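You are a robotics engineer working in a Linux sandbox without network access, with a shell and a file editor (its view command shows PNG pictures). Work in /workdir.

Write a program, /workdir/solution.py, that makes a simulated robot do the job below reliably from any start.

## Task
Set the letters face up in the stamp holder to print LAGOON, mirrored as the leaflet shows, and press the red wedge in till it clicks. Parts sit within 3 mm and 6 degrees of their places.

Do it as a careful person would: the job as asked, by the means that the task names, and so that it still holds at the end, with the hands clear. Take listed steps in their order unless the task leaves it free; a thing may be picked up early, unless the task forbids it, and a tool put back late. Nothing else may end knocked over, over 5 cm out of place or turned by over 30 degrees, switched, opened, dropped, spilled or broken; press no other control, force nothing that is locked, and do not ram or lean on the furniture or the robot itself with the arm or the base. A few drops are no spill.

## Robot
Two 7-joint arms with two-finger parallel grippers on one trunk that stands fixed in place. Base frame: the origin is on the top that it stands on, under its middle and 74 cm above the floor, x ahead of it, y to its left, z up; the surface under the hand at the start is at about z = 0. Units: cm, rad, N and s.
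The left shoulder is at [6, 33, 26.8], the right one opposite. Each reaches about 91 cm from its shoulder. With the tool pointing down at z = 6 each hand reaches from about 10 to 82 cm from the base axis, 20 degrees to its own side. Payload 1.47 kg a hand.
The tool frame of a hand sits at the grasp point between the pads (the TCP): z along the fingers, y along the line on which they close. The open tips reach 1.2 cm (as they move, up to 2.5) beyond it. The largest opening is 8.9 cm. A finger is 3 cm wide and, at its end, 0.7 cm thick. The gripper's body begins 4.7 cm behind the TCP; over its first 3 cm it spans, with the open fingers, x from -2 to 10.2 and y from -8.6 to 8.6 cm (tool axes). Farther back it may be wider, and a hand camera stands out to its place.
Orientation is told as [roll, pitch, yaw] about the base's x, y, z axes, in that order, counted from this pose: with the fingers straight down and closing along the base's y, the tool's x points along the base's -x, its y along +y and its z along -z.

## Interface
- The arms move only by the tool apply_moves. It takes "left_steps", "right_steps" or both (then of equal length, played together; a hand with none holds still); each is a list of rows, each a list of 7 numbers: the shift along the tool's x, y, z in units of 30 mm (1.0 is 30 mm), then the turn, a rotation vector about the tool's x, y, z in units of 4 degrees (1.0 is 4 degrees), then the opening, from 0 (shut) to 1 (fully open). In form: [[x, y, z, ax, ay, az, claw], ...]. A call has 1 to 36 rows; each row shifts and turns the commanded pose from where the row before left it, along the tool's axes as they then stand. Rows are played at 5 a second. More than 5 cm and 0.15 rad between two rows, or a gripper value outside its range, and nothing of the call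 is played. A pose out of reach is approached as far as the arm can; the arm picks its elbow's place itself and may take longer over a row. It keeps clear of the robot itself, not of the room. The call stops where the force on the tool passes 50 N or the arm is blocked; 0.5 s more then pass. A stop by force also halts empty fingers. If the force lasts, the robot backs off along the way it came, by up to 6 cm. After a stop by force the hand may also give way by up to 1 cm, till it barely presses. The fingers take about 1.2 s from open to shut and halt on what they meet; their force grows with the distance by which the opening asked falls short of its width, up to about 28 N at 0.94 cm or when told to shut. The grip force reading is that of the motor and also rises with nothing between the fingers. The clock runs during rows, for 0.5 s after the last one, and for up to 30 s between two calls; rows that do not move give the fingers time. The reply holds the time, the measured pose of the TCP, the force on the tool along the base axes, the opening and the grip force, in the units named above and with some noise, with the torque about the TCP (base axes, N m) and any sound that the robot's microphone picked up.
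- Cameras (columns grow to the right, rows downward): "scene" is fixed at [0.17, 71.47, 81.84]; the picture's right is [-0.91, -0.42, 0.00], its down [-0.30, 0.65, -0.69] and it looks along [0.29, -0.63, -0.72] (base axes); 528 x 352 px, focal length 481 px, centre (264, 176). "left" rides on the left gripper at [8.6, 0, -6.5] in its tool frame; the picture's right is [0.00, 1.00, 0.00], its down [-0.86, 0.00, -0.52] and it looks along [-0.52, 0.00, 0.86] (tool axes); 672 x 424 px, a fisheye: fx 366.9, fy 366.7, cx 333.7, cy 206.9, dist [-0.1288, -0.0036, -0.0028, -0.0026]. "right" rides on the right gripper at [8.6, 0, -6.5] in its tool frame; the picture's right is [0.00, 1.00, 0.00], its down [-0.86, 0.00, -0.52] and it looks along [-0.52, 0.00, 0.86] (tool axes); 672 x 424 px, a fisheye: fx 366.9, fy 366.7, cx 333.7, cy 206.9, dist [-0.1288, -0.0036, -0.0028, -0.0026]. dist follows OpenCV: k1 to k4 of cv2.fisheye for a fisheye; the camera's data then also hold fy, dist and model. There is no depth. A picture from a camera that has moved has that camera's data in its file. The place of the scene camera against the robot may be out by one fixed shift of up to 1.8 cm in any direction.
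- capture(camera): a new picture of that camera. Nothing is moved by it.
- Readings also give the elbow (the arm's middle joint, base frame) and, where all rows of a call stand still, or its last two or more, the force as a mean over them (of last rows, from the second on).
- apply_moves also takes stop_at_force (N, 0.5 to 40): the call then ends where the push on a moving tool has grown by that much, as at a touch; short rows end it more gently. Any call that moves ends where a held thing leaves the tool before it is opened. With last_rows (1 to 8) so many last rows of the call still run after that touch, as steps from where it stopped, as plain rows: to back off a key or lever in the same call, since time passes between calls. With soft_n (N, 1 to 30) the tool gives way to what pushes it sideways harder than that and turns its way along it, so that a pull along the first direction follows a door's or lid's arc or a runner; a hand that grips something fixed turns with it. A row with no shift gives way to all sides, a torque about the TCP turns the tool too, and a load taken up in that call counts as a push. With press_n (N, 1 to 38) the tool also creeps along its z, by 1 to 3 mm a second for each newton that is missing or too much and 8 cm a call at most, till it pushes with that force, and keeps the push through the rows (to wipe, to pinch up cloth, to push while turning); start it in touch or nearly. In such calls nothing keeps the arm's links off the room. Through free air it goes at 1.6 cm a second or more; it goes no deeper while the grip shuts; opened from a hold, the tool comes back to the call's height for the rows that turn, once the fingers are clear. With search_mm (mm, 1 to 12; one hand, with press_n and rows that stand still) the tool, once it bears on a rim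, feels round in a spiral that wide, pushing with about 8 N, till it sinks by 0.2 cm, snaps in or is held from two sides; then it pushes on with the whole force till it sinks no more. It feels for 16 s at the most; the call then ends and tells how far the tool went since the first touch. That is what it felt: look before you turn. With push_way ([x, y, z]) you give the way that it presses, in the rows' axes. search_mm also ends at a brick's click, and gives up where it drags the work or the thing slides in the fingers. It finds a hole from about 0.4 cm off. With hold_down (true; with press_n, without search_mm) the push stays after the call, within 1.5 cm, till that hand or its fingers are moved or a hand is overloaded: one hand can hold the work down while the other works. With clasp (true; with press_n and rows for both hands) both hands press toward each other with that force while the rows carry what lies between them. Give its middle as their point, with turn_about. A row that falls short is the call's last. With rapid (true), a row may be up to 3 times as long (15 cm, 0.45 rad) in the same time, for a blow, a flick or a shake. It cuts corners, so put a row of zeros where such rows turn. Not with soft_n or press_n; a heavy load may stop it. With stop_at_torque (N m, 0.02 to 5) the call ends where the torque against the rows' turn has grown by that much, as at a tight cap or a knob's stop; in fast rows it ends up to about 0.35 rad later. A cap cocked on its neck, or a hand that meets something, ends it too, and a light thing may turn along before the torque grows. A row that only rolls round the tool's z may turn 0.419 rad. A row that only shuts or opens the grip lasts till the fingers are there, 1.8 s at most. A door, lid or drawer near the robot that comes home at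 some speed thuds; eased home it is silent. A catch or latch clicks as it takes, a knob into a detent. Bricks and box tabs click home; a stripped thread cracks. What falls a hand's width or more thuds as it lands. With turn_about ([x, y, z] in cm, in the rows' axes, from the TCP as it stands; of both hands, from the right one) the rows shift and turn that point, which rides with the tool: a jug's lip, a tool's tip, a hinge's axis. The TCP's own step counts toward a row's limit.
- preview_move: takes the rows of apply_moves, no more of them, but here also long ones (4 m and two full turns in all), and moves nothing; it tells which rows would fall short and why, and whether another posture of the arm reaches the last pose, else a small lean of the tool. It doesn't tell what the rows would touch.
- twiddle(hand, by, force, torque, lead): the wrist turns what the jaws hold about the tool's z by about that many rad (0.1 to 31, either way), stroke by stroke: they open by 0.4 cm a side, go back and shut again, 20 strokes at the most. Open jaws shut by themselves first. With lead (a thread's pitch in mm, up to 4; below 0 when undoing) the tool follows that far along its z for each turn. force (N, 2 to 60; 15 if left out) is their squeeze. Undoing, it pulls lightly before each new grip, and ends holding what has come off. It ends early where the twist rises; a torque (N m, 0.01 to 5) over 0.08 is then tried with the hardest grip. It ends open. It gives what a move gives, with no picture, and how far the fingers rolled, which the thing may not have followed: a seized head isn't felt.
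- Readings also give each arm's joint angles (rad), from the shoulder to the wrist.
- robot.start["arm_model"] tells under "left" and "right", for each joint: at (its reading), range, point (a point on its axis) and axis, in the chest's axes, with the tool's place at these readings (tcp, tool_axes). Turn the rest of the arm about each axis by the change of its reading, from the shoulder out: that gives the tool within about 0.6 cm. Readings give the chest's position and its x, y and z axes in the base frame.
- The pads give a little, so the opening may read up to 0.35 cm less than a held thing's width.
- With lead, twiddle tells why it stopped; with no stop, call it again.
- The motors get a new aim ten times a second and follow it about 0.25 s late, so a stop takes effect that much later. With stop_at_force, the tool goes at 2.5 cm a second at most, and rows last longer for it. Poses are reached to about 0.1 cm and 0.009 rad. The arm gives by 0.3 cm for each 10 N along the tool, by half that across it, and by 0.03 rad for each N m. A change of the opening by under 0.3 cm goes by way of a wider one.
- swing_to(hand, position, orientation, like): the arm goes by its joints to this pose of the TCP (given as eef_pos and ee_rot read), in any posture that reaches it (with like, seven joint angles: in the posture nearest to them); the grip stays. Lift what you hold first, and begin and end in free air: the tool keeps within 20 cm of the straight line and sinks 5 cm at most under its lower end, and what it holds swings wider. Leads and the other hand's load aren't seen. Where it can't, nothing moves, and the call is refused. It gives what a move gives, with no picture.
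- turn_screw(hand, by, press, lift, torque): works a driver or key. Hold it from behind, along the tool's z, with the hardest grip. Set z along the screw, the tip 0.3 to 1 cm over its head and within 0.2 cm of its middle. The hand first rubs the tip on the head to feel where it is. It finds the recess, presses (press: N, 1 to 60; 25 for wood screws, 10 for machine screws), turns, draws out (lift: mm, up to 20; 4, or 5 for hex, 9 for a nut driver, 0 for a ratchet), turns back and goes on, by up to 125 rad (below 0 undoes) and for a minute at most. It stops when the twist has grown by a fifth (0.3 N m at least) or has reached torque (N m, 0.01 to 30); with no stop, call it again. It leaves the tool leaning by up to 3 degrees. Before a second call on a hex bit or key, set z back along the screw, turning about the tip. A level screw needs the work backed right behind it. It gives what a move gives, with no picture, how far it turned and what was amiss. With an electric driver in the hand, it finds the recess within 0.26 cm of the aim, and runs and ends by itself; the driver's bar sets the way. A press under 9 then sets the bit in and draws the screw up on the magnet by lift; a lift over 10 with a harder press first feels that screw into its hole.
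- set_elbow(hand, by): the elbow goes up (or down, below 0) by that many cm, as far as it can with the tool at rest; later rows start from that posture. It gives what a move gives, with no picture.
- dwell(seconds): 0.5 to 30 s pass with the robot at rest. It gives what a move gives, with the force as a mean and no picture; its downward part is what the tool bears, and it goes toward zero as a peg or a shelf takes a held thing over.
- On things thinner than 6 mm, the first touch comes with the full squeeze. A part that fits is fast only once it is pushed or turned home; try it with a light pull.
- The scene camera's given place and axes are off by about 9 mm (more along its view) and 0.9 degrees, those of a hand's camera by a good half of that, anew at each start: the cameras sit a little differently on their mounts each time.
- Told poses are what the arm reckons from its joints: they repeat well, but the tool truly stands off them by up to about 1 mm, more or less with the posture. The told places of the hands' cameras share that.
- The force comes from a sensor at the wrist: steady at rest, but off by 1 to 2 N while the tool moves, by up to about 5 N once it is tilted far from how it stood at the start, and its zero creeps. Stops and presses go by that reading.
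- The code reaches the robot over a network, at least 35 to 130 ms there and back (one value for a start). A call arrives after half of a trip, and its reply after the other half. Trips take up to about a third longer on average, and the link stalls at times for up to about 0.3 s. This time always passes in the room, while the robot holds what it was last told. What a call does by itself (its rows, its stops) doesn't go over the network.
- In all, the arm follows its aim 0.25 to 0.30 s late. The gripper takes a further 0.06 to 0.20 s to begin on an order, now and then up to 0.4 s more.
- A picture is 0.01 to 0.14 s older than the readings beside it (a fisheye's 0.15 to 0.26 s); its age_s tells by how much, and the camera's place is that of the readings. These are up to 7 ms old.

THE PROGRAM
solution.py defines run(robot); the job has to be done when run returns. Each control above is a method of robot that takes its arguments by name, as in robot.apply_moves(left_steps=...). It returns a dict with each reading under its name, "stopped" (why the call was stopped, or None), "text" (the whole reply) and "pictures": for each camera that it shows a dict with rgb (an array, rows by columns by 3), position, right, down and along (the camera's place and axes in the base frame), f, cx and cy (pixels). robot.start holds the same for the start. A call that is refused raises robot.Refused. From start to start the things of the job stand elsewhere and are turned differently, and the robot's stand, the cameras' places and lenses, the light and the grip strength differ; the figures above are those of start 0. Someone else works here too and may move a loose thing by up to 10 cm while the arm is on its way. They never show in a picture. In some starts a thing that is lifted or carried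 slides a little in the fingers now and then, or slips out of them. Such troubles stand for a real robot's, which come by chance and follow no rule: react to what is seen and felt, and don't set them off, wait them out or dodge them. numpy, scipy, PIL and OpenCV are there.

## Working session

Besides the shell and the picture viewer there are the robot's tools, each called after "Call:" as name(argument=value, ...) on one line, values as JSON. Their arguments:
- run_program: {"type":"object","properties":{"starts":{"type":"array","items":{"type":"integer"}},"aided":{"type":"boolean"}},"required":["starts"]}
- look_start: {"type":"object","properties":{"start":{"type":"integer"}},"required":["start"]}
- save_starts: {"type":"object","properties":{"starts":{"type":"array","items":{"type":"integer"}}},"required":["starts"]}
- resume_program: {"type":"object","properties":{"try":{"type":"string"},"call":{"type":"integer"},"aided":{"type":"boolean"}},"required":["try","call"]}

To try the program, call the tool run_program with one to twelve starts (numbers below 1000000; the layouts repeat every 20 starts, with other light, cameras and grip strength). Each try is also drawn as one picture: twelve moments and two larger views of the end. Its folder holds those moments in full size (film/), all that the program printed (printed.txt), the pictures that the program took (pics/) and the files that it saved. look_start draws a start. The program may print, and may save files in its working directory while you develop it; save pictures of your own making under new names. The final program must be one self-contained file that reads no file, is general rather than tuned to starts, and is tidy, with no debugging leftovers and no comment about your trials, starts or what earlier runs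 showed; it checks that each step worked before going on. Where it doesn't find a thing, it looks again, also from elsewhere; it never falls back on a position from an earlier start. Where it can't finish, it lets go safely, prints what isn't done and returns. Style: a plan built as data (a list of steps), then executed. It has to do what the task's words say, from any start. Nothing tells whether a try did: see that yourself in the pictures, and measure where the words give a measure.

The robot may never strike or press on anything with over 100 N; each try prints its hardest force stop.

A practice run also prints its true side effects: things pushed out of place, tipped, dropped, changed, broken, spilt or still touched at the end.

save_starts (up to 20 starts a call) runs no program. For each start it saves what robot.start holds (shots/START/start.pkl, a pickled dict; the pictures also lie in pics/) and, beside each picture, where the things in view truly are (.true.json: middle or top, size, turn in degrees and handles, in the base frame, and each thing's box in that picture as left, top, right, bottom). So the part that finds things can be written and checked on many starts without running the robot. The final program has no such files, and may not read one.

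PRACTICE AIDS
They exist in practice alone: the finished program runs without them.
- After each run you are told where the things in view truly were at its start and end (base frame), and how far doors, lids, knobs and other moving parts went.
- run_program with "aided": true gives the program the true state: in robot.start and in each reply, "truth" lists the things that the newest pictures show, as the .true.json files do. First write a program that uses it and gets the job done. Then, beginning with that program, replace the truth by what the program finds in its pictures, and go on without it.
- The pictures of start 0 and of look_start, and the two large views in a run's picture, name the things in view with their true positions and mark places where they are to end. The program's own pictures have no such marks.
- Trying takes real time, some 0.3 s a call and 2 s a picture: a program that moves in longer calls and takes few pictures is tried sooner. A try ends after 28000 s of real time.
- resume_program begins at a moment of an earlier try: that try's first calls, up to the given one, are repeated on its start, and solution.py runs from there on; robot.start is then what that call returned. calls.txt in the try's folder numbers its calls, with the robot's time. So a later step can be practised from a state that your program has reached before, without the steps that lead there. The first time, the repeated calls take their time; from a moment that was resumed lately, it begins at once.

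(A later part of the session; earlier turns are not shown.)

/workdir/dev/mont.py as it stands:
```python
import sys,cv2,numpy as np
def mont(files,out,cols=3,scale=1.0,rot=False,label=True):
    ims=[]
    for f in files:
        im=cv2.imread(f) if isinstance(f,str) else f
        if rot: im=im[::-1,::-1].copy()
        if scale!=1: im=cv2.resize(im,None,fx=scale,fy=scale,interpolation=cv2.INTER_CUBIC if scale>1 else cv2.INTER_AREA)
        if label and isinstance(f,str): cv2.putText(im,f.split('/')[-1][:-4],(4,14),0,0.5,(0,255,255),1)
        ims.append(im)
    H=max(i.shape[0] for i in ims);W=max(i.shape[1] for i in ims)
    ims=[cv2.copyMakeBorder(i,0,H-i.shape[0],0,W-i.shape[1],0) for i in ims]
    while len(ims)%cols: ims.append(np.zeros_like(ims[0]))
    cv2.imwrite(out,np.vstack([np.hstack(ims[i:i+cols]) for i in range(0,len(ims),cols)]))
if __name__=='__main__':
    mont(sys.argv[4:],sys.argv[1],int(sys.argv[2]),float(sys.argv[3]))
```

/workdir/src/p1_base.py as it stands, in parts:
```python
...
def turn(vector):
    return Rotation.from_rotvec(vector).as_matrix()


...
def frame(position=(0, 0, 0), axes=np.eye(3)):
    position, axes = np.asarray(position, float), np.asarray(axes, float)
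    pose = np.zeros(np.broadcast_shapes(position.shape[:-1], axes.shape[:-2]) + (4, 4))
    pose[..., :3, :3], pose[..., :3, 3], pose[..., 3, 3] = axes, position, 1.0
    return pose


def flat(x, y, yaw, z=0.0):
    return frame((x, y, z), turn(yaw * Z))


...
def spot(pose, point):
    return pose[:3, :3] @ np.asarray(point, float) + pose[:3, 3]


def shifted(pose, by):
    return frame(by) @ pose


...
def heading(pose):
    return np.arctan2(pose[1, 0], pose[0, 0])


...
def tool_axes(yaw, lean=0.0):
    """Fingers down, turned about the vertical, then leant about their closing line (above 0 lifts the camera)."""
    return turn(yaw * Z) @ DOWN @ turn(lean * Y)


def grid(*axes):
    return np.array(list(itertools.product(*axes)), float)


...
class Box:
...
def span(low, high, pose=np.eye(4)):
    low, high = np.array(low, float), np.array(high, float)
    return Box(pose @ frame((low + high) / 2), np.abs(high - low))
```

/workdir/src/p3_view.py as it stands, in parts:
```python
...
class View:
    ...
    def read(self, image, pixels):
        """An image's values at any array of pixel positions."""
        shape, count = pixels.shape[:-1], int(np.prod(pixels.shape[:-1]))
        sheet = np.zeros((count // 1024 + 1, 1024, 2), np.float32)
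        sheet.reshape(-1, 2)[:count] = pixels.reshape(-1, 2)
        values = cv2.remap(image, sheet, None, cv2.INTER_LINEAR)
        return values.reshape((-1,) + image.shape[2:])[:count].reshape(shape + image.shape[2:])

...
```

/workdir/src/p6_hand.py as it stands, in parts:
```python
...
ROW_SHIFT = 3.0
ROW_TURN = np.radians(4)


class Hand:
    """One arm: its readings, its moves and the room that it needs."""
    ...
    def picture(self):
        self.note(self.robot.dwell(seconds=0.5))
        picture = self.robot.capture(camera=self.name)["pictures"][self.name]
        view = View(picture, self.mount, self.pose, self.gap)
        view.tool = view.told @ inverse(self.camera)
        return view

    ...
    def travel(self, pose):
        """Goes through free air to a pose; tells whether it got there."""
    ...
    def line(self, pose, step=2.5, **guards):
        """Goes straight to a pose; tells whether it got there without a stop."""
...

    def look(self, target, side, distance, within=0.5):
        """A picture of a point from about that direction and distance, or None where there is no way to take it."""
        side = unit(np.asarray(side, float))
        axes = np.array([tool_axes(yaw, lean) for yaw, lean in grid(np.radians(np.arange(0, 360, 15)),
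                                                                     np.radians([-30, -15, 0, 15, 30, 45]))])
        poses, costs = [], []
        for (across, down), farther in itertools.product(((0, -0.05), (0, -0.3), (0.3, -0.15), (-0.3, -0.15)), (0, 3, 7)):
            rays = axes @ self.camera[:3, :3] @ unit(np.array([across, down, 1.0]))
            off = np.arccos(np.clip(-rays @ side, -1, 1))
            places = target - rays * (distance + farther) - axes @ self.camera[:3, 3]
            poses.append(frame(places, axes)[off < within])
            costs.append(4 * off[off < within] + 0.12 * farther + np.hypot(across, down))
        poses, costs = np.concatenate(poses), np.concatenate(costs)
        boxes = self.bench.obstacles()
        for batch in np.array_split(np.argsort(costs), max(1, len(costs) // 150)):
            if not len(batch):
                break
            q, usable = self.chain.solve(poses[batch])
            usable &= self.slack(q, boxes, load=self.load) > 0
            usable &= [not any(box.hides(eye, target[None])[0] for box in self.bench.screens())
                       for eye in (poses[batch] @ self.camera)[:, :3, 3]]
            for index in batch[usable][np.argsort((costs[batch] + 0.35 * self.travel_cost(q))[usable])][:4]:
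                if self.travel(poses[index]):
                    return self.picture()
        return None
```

```bash
cd /workdir && cat dev/t2.py dev/e3.py dev/basic.py dev/cam0.py
```

```text
import sys; sys.path.insert(0,'dev')
from cam0 import *
from mont import mont
from scipy.optimize import least_squares
fs=sorted(glob.glob('runs/004_start14/pics/0*_right.png'))[2:]
vs=[V(f) for f in fs]
for v in vs: v.F=cv2.GaussianBlur(v.bgr.astype(np.float32),(0,0),0.6)
names='x y yaw a0 a1 b i0 i1 bi z zf zt'.split()
def edges(g):
    x,y,yaw,a0,a1,b,i0,i1,bi,z,zf,zt=g
    E=[] # p0,p1,outward normal, rule
    E+=[((i0+.3,bi,z),(i1-.3,bi,z),(0,-1,0),'any'),((i0+.3,-bi,z),(i1-.3,-bi,z),(0,1,0),'any')]
    E+=[((i0,-bi+.2,z),(i0,bi-.2,z),(1,0,0),'any'),((i1,-bi+.2,zt),(i1,bi-.2,zt),(-1,0,0),'any')]
    E+=[((a0+.3,b,z),(i1-.3,b,z),(0,1,0),'hidden'),((a0+.3,-b,z),(i1-.3,-b,z),(0,-1,0),'hidden')]
    E+=[((a0,-b+.2,z),(a0,b-.2,z),(-1,0,0),'hidden'),((a1,-b+.2,zt),(a1,b-.2,zt),(1,0,0),'hidden')]
    E+=[((i0+2.3,bi,zf),(i1-2.3,bi,zf),(0,-1,0),'seen'),((i0+2.3,-bi,zf),(i1-2.3,-bi,zf),(0,1,0),'seen')]
    E+=[((i0,-bi+.9,zf),(i0,bi-.9,zf),(1,0,0),'seen'),((i1,-bi+.9,zf),(i1,bi-.9,zf),(-1,0,0),'seen')]
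    R=Rot.from_rotvec([0,0,yaw]).as_matrix(); P=[];T=[];N=[];K=[];I=[]
    for k,(p,q,n,r) in enumerate(E):
        m=30 if k in (0,1,4,5,8,9) else 10
        for t in np.linspace(0,1,m):
            P.append(R@(np.array(p)*(1-t)+np.array(q)*t)+[x,y,0]);T.append(R@(np.array(q)-p));N.append(R@n);K.append(r);I.append(k)
    return np.array(P),np.array(T),np.array(N),np.array(K),np.array(I)
g=np.array([26.8,-7,-np.pi/2,-8.6,8.6,2.1,-7.6,7.6,1.48,4.0,3.0,4.0]); c=np.zeros(10); c[1]=0.0
c[:3]=vs[0].R0.T@np.array([1.1,0,0.0])+vs[0].R0.T@np.array([0,0,0.5])
for it,reach in enumerate([14,10,6,4,3,2,2]):
    P,T,N,K,I=edges(g); obs=[]
    for v in vs:
        v.cal(c); uv=v.proj(P); t=v.proj(P+T*1e-3)-uv; t/=np.linalg.norm(t,axis=1)[:,None]; n=np.c_[-t[:,1],t[:,0]]
        d=v.p-P; d/=np.linalg.norm(d,axis=1)[:,None]; fac=(d*N).sum(1)
        ok=(K=='any')|((K=='hidden')&(fac<-0.08))|((K=='seen')&(fac>0.3)&(it>2))
        s=np.arange(-reach-1,reach+1.01,.25); q=(uv[:,None]+s[None,:,None]*n[:,None]).astype(np.float32)
        pr=cv2.remap(v.F,q[...,0],q[...,1],cv2.INTER_CUBIC); gr=np.linalg.norm(pr[:,4:]-pr[:,:-4],axis=2); s=s[2:-2]
        j=np.argmax(gr*np.exp(-.5*(s/reach)**2*.5),1); j=np.clip(j,1,len(s)-2); r=np.arange(len(j))
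        a,b_,c_=gr[r,j-1],gr[r,j],gr[r,j+1]; off=s[j]+.25*np.clip(.5*(a-c_)/(a-2*b_+c_-1e-9),-1,1)
        ok&=(b_>6)&(np.hypot(uv[:,0]-334,uv[:,1]-207)<315)&(uv[:,1]>8)&(uv[:,1]<415)&(pr.max(2).min(1)>25)
        obs.append((ok,uv+off[:,None]*n,n))
    def res(x,split=False):
        P=edges(x[:12])[0]; out=[]
        for k,(v,(ok,m,n)) in enumerate(zip(vs,obs)):
            v.cal(x[12:22]); v.p=v.p+x[22+3*k:25+3*k]; out.append(((v.proj(P)-m)*n).sum(1)[ok])
        if split: return out
        w=1 if it>2 else 100
        return np.concatenate(out+[(x[:12]-g0)*np.array([0,0,0,w,w,w,w,w,w,1,w,w])*.1,x[12:15]*.1,x[18:22]*np.array([1,1,1,300])*(LOOSE if it>3 else 100),x[22:]/0.02*(1 if it>3 else 100)])
    if it==0: g0=g.copy(); x=np.r_[g,c,np.zeros(3*len(vs))]
    LOOSE=float(sys.argv[1])
    r=least_squares(res,x,loss='soft_l1',f_scale=0.5,max_nfev=15); x=r.x; g=x[:12]; c=x[12:22]
    print(reach,dict(zip(names,np.round(g,3).tolist())),np.round(c,4),[round(float(np.median(np.abs(o))),2) for o in res(x,True)])
print(np.round(x[22:].reshape(-1,3),3))
def run(robot):
    L=A(robot,'left'); a=A(robot,'right')
    L.go([30,45,32])
    T=robot.start['truth']; H=np.array([t for t in T if t['name']=='stamp holder'][0]['centre'])
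    items=[]
    for n in ['letter l','letter a','letter g','letter o','letter n','red lock']:
        items+=[t for t in T if t['name'].startswith(n)]
    y=H[1]-7.59
    K=Kin(robot.start,'right'); a.go([36,-30,25]); swing(a,K,[30,-20,22],0)
    for t in items:
        c=np.array(t['centre']); w=t['size'][0]; top=t['foot_top_z'][1]; hgt=t['size'][2]
        az=np.degrees(np.arctan2(c[1]+33,c[0]-6))
        opts=[(t['yaw']+k*180,-90 if k%2==0 else -270) for k in range(-3,3)]
        opts=[o for o in opts if az-350<o[0]<az-10]
        if c[0]>H[0]+8: opts.sort(key=lambda o:-np.cos(np.radians(o[0])))
        else: opts.sort(key=lambda o:o[1])
        yaw,pyaw=opts[0]
        print('==',t['name'],yaw,pyaw)
        tipz=top-hgt+1.15
        swing(a,K,[min(c[0],40),c[1],14],yaw); a.go([c[0],c[1],9],claw=0.5,hold=2); a.cap()
        a.go([c[0],c[1],tipz+2.47],step=2)
        a.go(claw=0.0,hold=2,tag='shut'); a.cap()
        a.go([c[0],c[1],10]); a.go([min(c[0],40),c[1],14])
        off=0.35 if w>1.5 else 0.13
        swing(a,K,[H[0],y+w/2+off,14],pyaw)
        zs=3.2+1.15+2.47
        a.go([H[0],y+w/2+off,zs+1.3],hold=2,tag='hover'); a.cap()
        a.go([H[0],y+w/2+off,zs-0.3],step=0.15,stop_at_force=5,tag='down'); 
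        if w>1.5:
            a.go(a.p+[0,0,0.1])
            a.go(a.p+[0,-0.8,0],step=0.08,stop_at_force=3,tag='slide')
            print('   nominal y',y+w/2)
        a.cap()
        a.go(claw=0.42,hold=1,tag='open')
        a.go([a.p[0],a.p[1],10],hold=1); r=a.cap()
        print([ (q['name'],q['centre'],q['yaw'],q['tilt'],q['foot_top_z']) for q in r['truth'] if abs(q['centre'][0]-H[0])<1 and abs(q['centre'][1]-H[1])<9])
        y+=w
        if w>1.5: a.go([a.p[0],a.p[1],14])
    wy=a.p[1]
    swing(a,K,[H[0],wy+0.1,11],-180); a.go(claw=0.0)
    a.go([H[0],wy+0.1,5.4+2.43+0.8],hold=1)
    for f in (4,8,12,16,22,30):
        a.go([H[0],wy+0.1,5.4+2.43-1.0],step=0.08,stop_at_force=f,tag='press %d'%f)
        r=a.cap(); print([ (q['name'],q['centre'],q['yaw'],q['tilt'],q['foot_top_z']) for q in r['truth'] if q['name'].startswith('red')])
    a.go([H[0],H[1],14],claw=1.0,hold=2); a.cap()
import numpy as np, os, pickle, time
from scipy.spatial.transform import Rotation as Rot
DOWN = np.diag([-1.0, 1.0, -1.0])
def rpy(r,p,y): return Rot.from_euler('xyz',[r,p,y]).as_matrix()@DOWN
def ori(yaw, tilt=0.0):
    return rpy(0,0,np.radians(yaw))@Rot.from_rotvec([0,np.radians(tilt),0]).as_matrix()
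class A:
    def __init__(s, robot, h):
        s.r=robot; s.h=h; s.last=dict(robot.start); s.claw=1.0
        s.p,s.R=s.meas(); e=s.last[h+'_ee_rot']; s.yaw=np.degrees(e[2]); s.tilt=np.degrees(e[1])
    def meas(s): return np.array(s.last[s.h+'_eef_pos'],float), rpy(*s.last[s.h+'_ee_rot'])
    def rows(s,p,yaw,tilt,step,c):
        n=max(1,int(np.ceil(max(np.linalg.norm(p-s.p)/step,np.hypot(yaw-s.yaw,tilt-s.tilt)/7.5))))
        rows=[]; P,R=s.p,s.R
        for i in range(1,n+1):
            t=i/n; Pi=s.p+(p-s.p)*t; Ri=ori(s.yaw+(yaw-s.yaw)*t,s.tilt+(tilt-s.tilt)*t)
            rows.append([*map(float,R.T@(Pi-P)/3),*map(float,Rot.from_matrix(R.T@Ri).as_rotvec()/np.radians(4)),float(c)]); P,R=Pi,Ri
        return rows
    def go(s,p=None,yaw=None,tilt=None,claw=None,step=4.5,hold=0,tag='go',**kw):
        p=s.p if p is None else np.array(p,float); yaw=s.yaw if yaw is None else yaw; tilt=s.tilt if tilt is None else tilt
        if claw is not None: s.claw=claw
        rows=s.rows(p,yaw,tilt,step,s.claw)+[[0]*6+[s.claw]]*hold
        for i in range(0,len(rows),36):
            rep=s.r.apply_moves(**{s.h+'_steps':rows[i:i+36]},**kw); s.last.update(rep)
            if rep['stopped']: break
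        s.p,s.yaw,s.tilt=p,yaw,tilt; s.R=ori(yaw,tilt)
        if rep['stopped'] or 'press_n' in kw: s.p=s.meas()[0]
        s.show('%s %s %d'%(tag,np.round(p,2),yaw),rep)
        return rep
    def show(s,tag,rep):
        h=s.h
        print(tag,'|',rep.get('time'),rep.get(h+'_eef_pos'),rep.get(h+'_ee_rot'),'F',rep.get(h+'_wrist_force'),'gap',rep.get(h+'_finger_gap'),rep.get(h+'_gripper_force'),[l[:130] for l in rep["text"].split("\n") if not l.startswith(("left_","left joints","right_","right joints","chest","time"))] or '')
    def cap(s):
        rep=s.r.capture(camera=s.h); s.last.update(rep); return rep
import json,cv2,numpy as np,glob
from scipy.spatial.transform import Rotation as Rot
from scipy.ndimage import map_coordinates
class V:
    def __init__(s,f):
        j=json.load(open(f[:-4]+'.json')); s.bgr=cv2.imread(f); s.f=f
        s.p0=np.array(j['position']); M=np.array([j['right'],j['down'],j['along']]).T
        u,_,vt=np.linalg.svd(M); s.R0=u@vt
        s.K=np.array([j['f'],j.get('fy',j['f']),j['cx'],j['cy']]); s.d=np.array(j.get('dist',[0,0,0,0]))
        s.cal(np.zeros(6))
    def cal(s,c):
        s.p=s.p0+s.R0@c[:3]; s.R=s.R0@Rot.from_rotvec(c[3:6]).as_matrix()
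        s.dk=c[6:10] if len(c)>6 else np.zeros(4)
    def proj(s,P):
        q=(np.asarray(P)-s.p)@s.R; r=np.hypot(q[...,0],q[...,1])+1e-12; th=np.arctan2(r,q[...,2]); t2=th*th
        d=s.d; td=th*(1+t2*(d[0]+s.dk[3]+t2*(d[1]+t2*(d[2]+t2*d[3]))))
        return np.stack([(s.K[0]+s.dk[0])*td*q[...,0]/r+s.K[2]+s.dk[1],(s.K[1]+s.dk[0])*td*q[...,1]/r+s.K[3]+s.dk[2]],-1)
    def rect(s,o,ex,ey,w,h,res):
        u,v=np.meshgrid((np.arange(int(w/res))+.5)*res-w/2,(np.arange(int(h/res))+.5)*res-h/2)
        P=np.array(o)+u[...,None]*np.array(ex)+v[...,None]*np.array(ey)
        uv=s.proj(P).astype(np.float32)
        return cv2.remap(s.bgr,uv[...,0],uv[...,1],cv2.INTER_CUBIC)
```

```bash
cd /workdir && python3 - <<'E'
import pickle,numpy as np
d=pickle.load(open('runs/009_start9/data.pkl','rb'))
for i,v in enumerate(d['views']): print(i,v['tag'],np.round(v['tool'][:3,3],1))
for t in d['truth']: print(t)
print(d['cam'])
E
ls runs/009_start9 runs/009_start9/pics | head -50; cat dev/mont.py
```

```text
0 over [ 30. -12.  40.]
1 cal [26.  -6.8 15. ]
2 cal [27.  -6.4 15. ]
3 cal [ 27.  -12.   13.9]
4 cal [ 26.4 -17.4  10.9]
5 survey [ 36.5 -34.5  18.9]
6 survey [ 24.2 -33.4  18.9]
7 survey [ 22.5 -11.4  19. ]
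8 survey [ 33.  -12.2  18.9]
9 survey [33.  11.9 18.9]
10 survey [22.5 12.6 18.9]
11 side180 [22.4 25.9  1.2] [23.5 26.   8.7]
12 top [ 34.5 -40.7   1.4] [ 38.  -44.    7.4]
13 side0 [ 34.5 -40.7   1.4] [ 35.2 -41.    8.9]
14 side90 [ 34.5 -40.7   1.4] [ 34.7 -40.1   8.9]
15 side180 [ 34.5 -40.7   1.4] [ 33.  -44.9   9.5]
16 side270 [ 34.5 -40.7   1.4] [ 34.1 -41.7   8.9]
17 top [30.5 27.3  1.4] [35.  26.2  7.3]
18 side0 [30.5 27.3  1.4] [31.3 26.9  9. ]
19 side90 [30.5 27.3  1.4] [30.5 28.   9. ]
20 side180 [30.5 27.3  1.4] [29.6 27.4  9. ]
21 side270 [30.5 27.3  1.4] [30.1 26.4  8.9]
22 top [ 10.7 -21.7   1.4] [  9.1 -17.3   7.4]
23 side0 [ 10.7 -21.7   1.4] [ 10.9 -22.1  11.5]
24 side90 [ 10.7 -21.7   1.4] [ 10.9 -21.5  11.5]
25 side180 [ 10.7 -21.7   1.4] [  5.7 -16.1  14.8]
26 side270 [ 10.7 -21.7   1.4] [ 16.8 -23.2  15.2]
{'name': 'letter l block', 'centre': [22.4, 25.9, 1.2], 'size': [1.8, 2.8, 2.5], 'yaw': -10.0, 'tilt': 0, 'foot_top_z': [0.0, 2.5]}
{'name': 'letter a block', 'centre': [25.3, -27.5, 2.4], 'size': [2.1, 2.8, 2.5], 'yaw': 46.0, 'tilt': 0, 'foot_top_z': [1.2, 3.7]}
{'name': 'letter g block', 'centre': [19.1, 0.4, 2.4], 'size': [2.4, 2.8, 2.5], 'yaw': 125.0, 'tilt': 0, 'foot_top_z': [1.2, 3.7]}
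{'name': 'letter o block', 'centre': [34.5, -40.7, 1.4], 'size': [2.6, 2.8, 2.5], 'yaw': -167.0, 'tilt': 90, 'foot_top_z': [0.0, 2.8]}
{'name': 'letter o block', 'centre': [30.5, 27.3, 1.4], 'size': [2.6, 2.8, 2.5], 'yaw': 166.0, 'tilt': 90, 'foot_top_z': [0.0, 2.8]}
{'name': 'letter n block', 'centre': [38.2, -22.3, 2.4], 'size': [2.0, 2.8, 2.5], 'yaw': 161.0, 'tilt': 0, 'foot_top_z': [1.2, 3.7]}
{'name': 'red locking wedge', 'centre': [10.7, -21.7, 1.4], 'size': [1.4, 2.8, 2.2], 'yaw': -97.0, 'tilt': 90, 'foot_top_z': [0.0, 2.8]}
{'name': 'stamp holder', 'centre': [26.8, -7.0, 2.6], 'size': [17.4, 4.5, 2.8], 'yaw': -90.0, 'tilt': 0, 'foot_top_z': [1.2, 4.0]}
{'name': 'letter stamp leaflet', 'centre': [52.1, -7.4, 13.3], 'size': [42.0, 19.3, 26.5], 'yaw': -88.0, 'tilt': 0, 'foot_top_z': [0.0, 26.5]}
{'name': 'stamp project board', 'centre': [26.8, -7.0, 1.0], 'size': [62.0, 26.0, 2.0], 'yaw': -90.0, 'tilt': 0, 'foot_top_z': [0.0, 2.0]}
{'name': 'letter c block', 'centre': [23.8, -32.0, 2.4], 'size': [2.2, 2.8, 2.5], 'yaw': -90.0, 'tilt': 0, 'foot_top_z': [1.2, 3.7]}
{'name': 'folded teal t-shirt', 'centre': [39.5, 85.5, 3.1], 'size': [18.9, 22.9, 2.1], 'yaw': -89.0, 'tilt': 0, 'foot_top_z': [1.8, 4.3]}
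{'name': 'letter e block', 'centre': [29.3, 19.0, 2.4], 'size': [1.6, 2.8, 2.5], 'yaw': -90.0, 'tilt': 0, 'foot_top_z': [1.2, 3.7]}
{'name': 'letter m block', 'centre': [19.3, 10.5, 2.4], 'size': [2.7, 2.8, 2.5], 'yaw': -90.0, 'tilt': 0, 'foot_top_z': [1.2, 3.7]}
{'name': 'letter o block', 'centre': [26.0, -44.3, 1.4], 'size': [2.6, 2.8, 2.5], 'yaw': -166.0, 'tilt': 90, 'foot_top_z': [0.0, 2.8]}
{'f': 366.9, 'fy': 366.7, 'cx': 333.7, 'cy': 206.9, 'dist': array([-0.1288, -0.0036, -0.0028, -0.0026])}
runs/009_start9:
calls.txt
data.pkl
film
film.png
pics
printed.txt
solution.py

runs/009_start9/pics:
000_left.json
000_left.png
000_right.json
000_right.png
000_scene.json
000_scene.png
005_right.json
005_right.png
006_right.json
006_right.png
009_right.json
009_right.png
013_right.json
013_right.png
016_right.json
016_right.png
021_right.json
021_right.png
024_right.json
024_right.png
028_right.json
028_right.png
031_right.json
031_right.png
035_right.json
035_right.png
038_right.json
038_right.png
042_right.json
042_right.png
047_right.json
047_right.png
052_right.json
052_right.png
056_right.json
056_right.png
059_right.json
059_right.png
063_right.json
063_right.png
import sys,cv2,numpy as np
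def mont(files,out,cols=3,scale=1.0,rot=False,label=True):
    ims=[]
    for f in files:
        im=cv2.imread(f) if isinstance(f,str) else f
        if rot: im=im[::-1,::-1].copy()
        if scale!=1: im=cv2.resize(im,None,fx=scale,fy=scale,interpolation=cv2.INTER_CUBIC if scale>1 else cv2.INTER_AREA)
        if label and isinstance(f,str): cv2.putText(im,f.split('/')[-1][:-4],(4,14),0,0.5,(0,255,255),1)
        ims.append(im)
    H=max(i.shape[0] for i in ims);W=max(i.shape[1] for i in ims)
    ims=[cv2.copyMakeBorder(i,0,H-i.shape[0],0,W-i.shape[1],0) for i in ims]
    while len(ims)%cols: ims.append(np.zeros_like(ims[0]))
    cv2.imwrite(out,np.vstack([np.hstack(ims[i:i+cols]) for i in range(0,len(ims),cols)]))
if __name__=='__main__':
    mont(sys.argv[4:],sys.argv[1],int(sys.argv[2]),float(sys.argv[3]))
```

View /workdir/m.png

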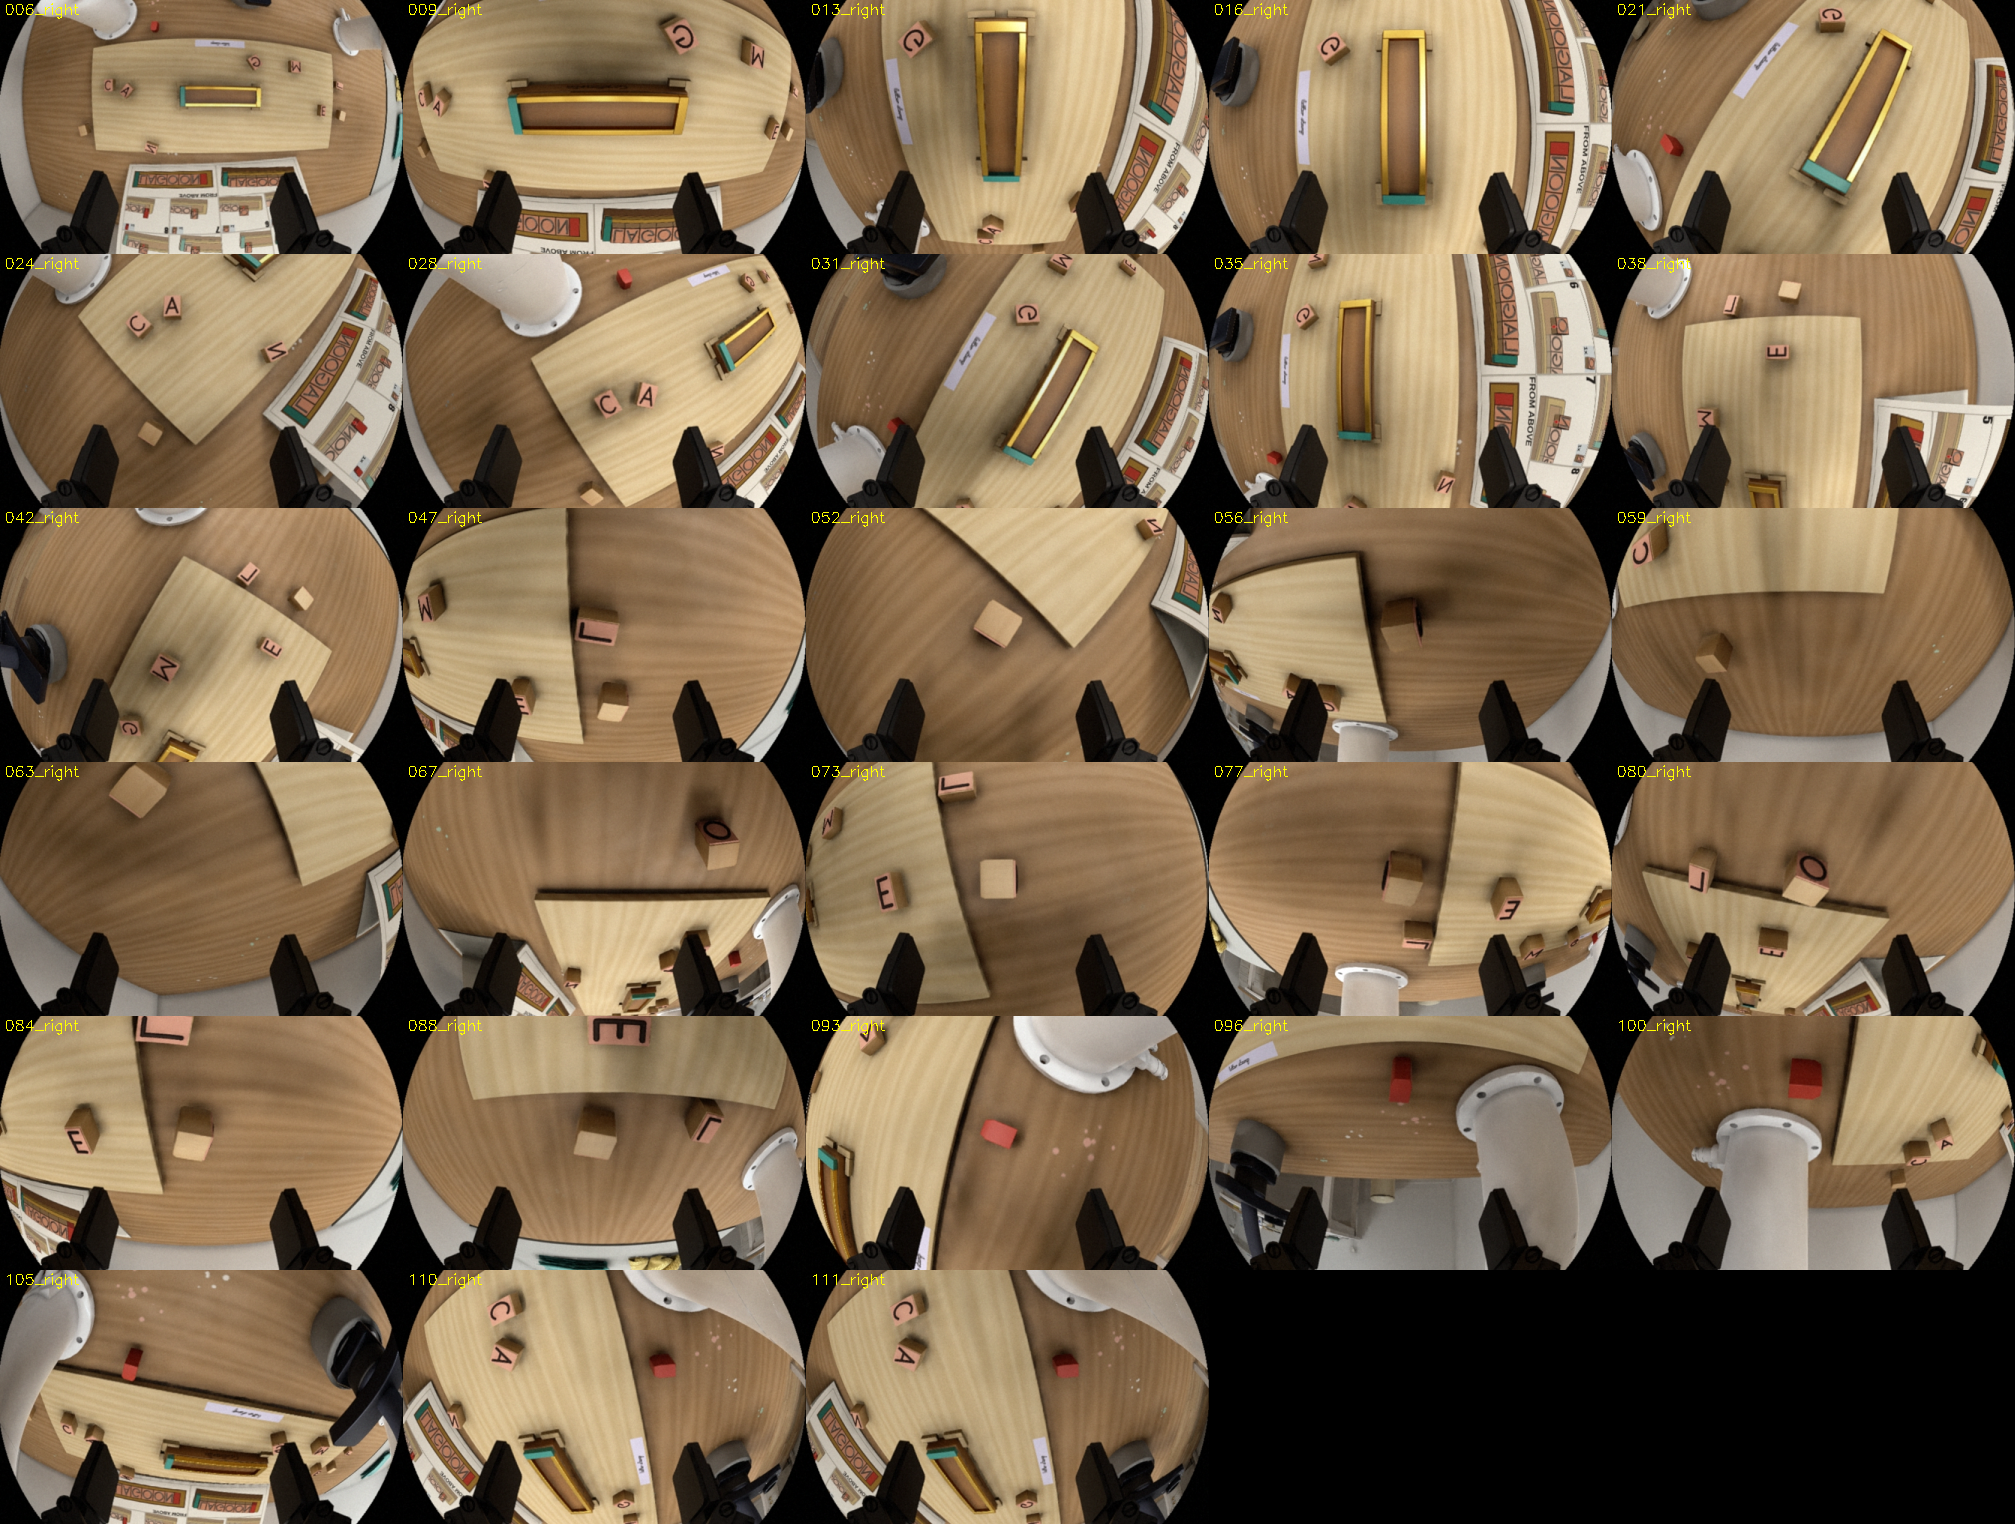

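```bash
cd /workdir && python3 - <<'E'
import re
s=open('src/p6_hand.py').read()
s=s.replace('''    def look(self, target, side, distance, within=0.5):''','''    def look(self, target, side, distance, within=0.5, yaws=ALL_YAWS):''')
s=s.replace('''        axes = np.array([tool_axes(yaw, lean) for yaw, lean in grid(np.radians(np.arange(0, 360, 15)),
                                                                     np.radians([-30, -15, 0, 15, 30, 45]))])''','''        axes = np.array([tool_axes(yaw, lean) for yaw, lean in grid(yaws, np.radians([-30, -15, 0, 15, 30, 45]))])''')
s=s.replace('''ROW_TURN = np.radians(4)
''','''ROW_TURN = np.radians(4)
ALL_YAWS = np.radians(np.arange(0, 360, 15))
''')
open('src/p6_hand.py','w').write(s)
E
cat > dev/e5.py <<'E'


class Bench:
    def __init__(s): s.holder=None; s.boxes=[]; s.leaf=None
    def obstacles(s):
        if s.holder is None: return [span((-100,-200,-10),(200,200,0)),span((36,-200,0),(200,200,26.5))]
        return [span((-100,-200,-10),(200,200,0)),span((-31,-13,0),(31,13,1.2),s.holder),span((-9.4,-2.9,0),(9.4,2.9,4),s.holder),s.leaf]+s.boxes
    def screens(s): return [s.leaf] if s.leaf else []
class Spy:
    def __init__(s,r): s.r=r; s.truth=None
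    def __getattr__(s,k): return getattr(s.r,k)
    def capture(s,**k):
        rep=s.r.capture(**k); s.truth=rep['truth']; return rep
def run(robot):
    import pickle,time
    robot=Spy(robot)
    B=Bench(); R=Hand(robot,'right',B); L=Hand(robot,'left',B); R.other=L; L.other=R
    data=[]; truth={}
    def keep(v,tag):
        if v is None: print('no view',tag); return
        data.append(dict(tag=tag,rgb=v.rgb.astype(np.uint8),told=v.told,tool=v.tool,gap=v.gap,q=R.q,truth=robot.truth))
    for h in (L,R):
        if h.pose[2,3]<33: print(h.line(shifted(h.aim,(33-h.pose[2,3])*Z),4.0))
    print('park',L.travel(frame((18,60,33),tool_axes(np.radians(-20) if L.q[6]*L.chain.sense<0 else np.radians(150)))),L.q)
    print('over',R.travel(frame((30,-12,40),tool_axes(np.radians(0),np.radians(20)))),R.q)
    keep(R.picture(),'over')
    for t in robot.truth+robot.start['truth']: truth[t['name'],tuple(t['centre'])]=t
    T=list(truth.values())
    t=[t for t in T if t['name']=='stamp holder'][0]; B.holder=flat(*t['centre'][:2],np.radians(t['yaw']))
    t=[t for t in T if 'leaflet' in t['name']][0]; F=flat(*t['centre'][:2],np.radians(t['yaw']))@frame((0,-9.65,0),turn(-0.349*X))
    B.leaf=span((-21,0,0),(21,19,28.2),F)
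    H=B.holder; t0=time.process_time()
    def boxes():
        P=[t for t in truth.values() if 'block' in t['name'] or 'wedge' in t['name']]
        B.boxes=[Box(flat(*t['centre'][:2],0,t['centre'][2]),np.array([3.4,3.4,3.0])) for t in P]; return P
    boxes()
    for yaw,side in ((np.pi/2,(0,-0.3,1)),(0,(-0.5,0,1)),(np.pi,(0.45,0,1)),(-np.pi/2,(0,0,1)),(-np.pi/2,(0,0.6,1))):
        keep(R.look(spot(H,(0,0,4)),H[:3,:3]@side,20,0.6,heading(H)+np.array([yaw])),'cal')
    for x,y in ((27,7),(27,-8),(0,-8),(0,7),(-27,7),(-27,-8)):
        keep(R.look(spot(H,(x,y,2)),Z,27),'survey')
        for t in robot.truth: truth.setdefault((t['name'],tuple(t['centre'])),t)
    P=boxes()
    def now(t):
        near=[u for u in robot.truth if u['name']==t['name'] and np.linalg.norm(np.subtract(u['centre'],t['centre']))<10.5]
        return min(near,key=lambda u:np.linalg.norm(np.subtract(u['centre'],t['centre']))) if near else t
    for k,t in enumerate(P):
        odd=t['tilt']!=0
        if odd or 'wedge' in t['name'] or (k+int(abs(H[1,3])))%3==0:
            keep(R.look(np.array(t['centre'],float),Z,16,0.4),'top %d %s'%(k,t['name']))
            for a in ((45,135,225,315) if odd else (180,)):
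                t=now(t)
                keep(R.look(np.array(t['centre'],float),(np.cos(np.radians(a)),np.sin(np.radians(a)),1.1),16,0.5),'side%d %d %s'%(a,k,t['name']))
    print('cpu',time.process_time()-t0)
    c=robot.start['pictures']['right']
    pickle.dump(dict(views=data,truth=list(truth.values()),cam={k:c[k] for k in ('f','fy','cx','cy','dist')}),open('data.pkl','wb'))
E
cat src/p1_base.py src/p2_arm.py src/p3_view.py src/p6_hand.py dev/e5.py > solution.py; python3 -c "import solution"
```

```text
(no output)
```

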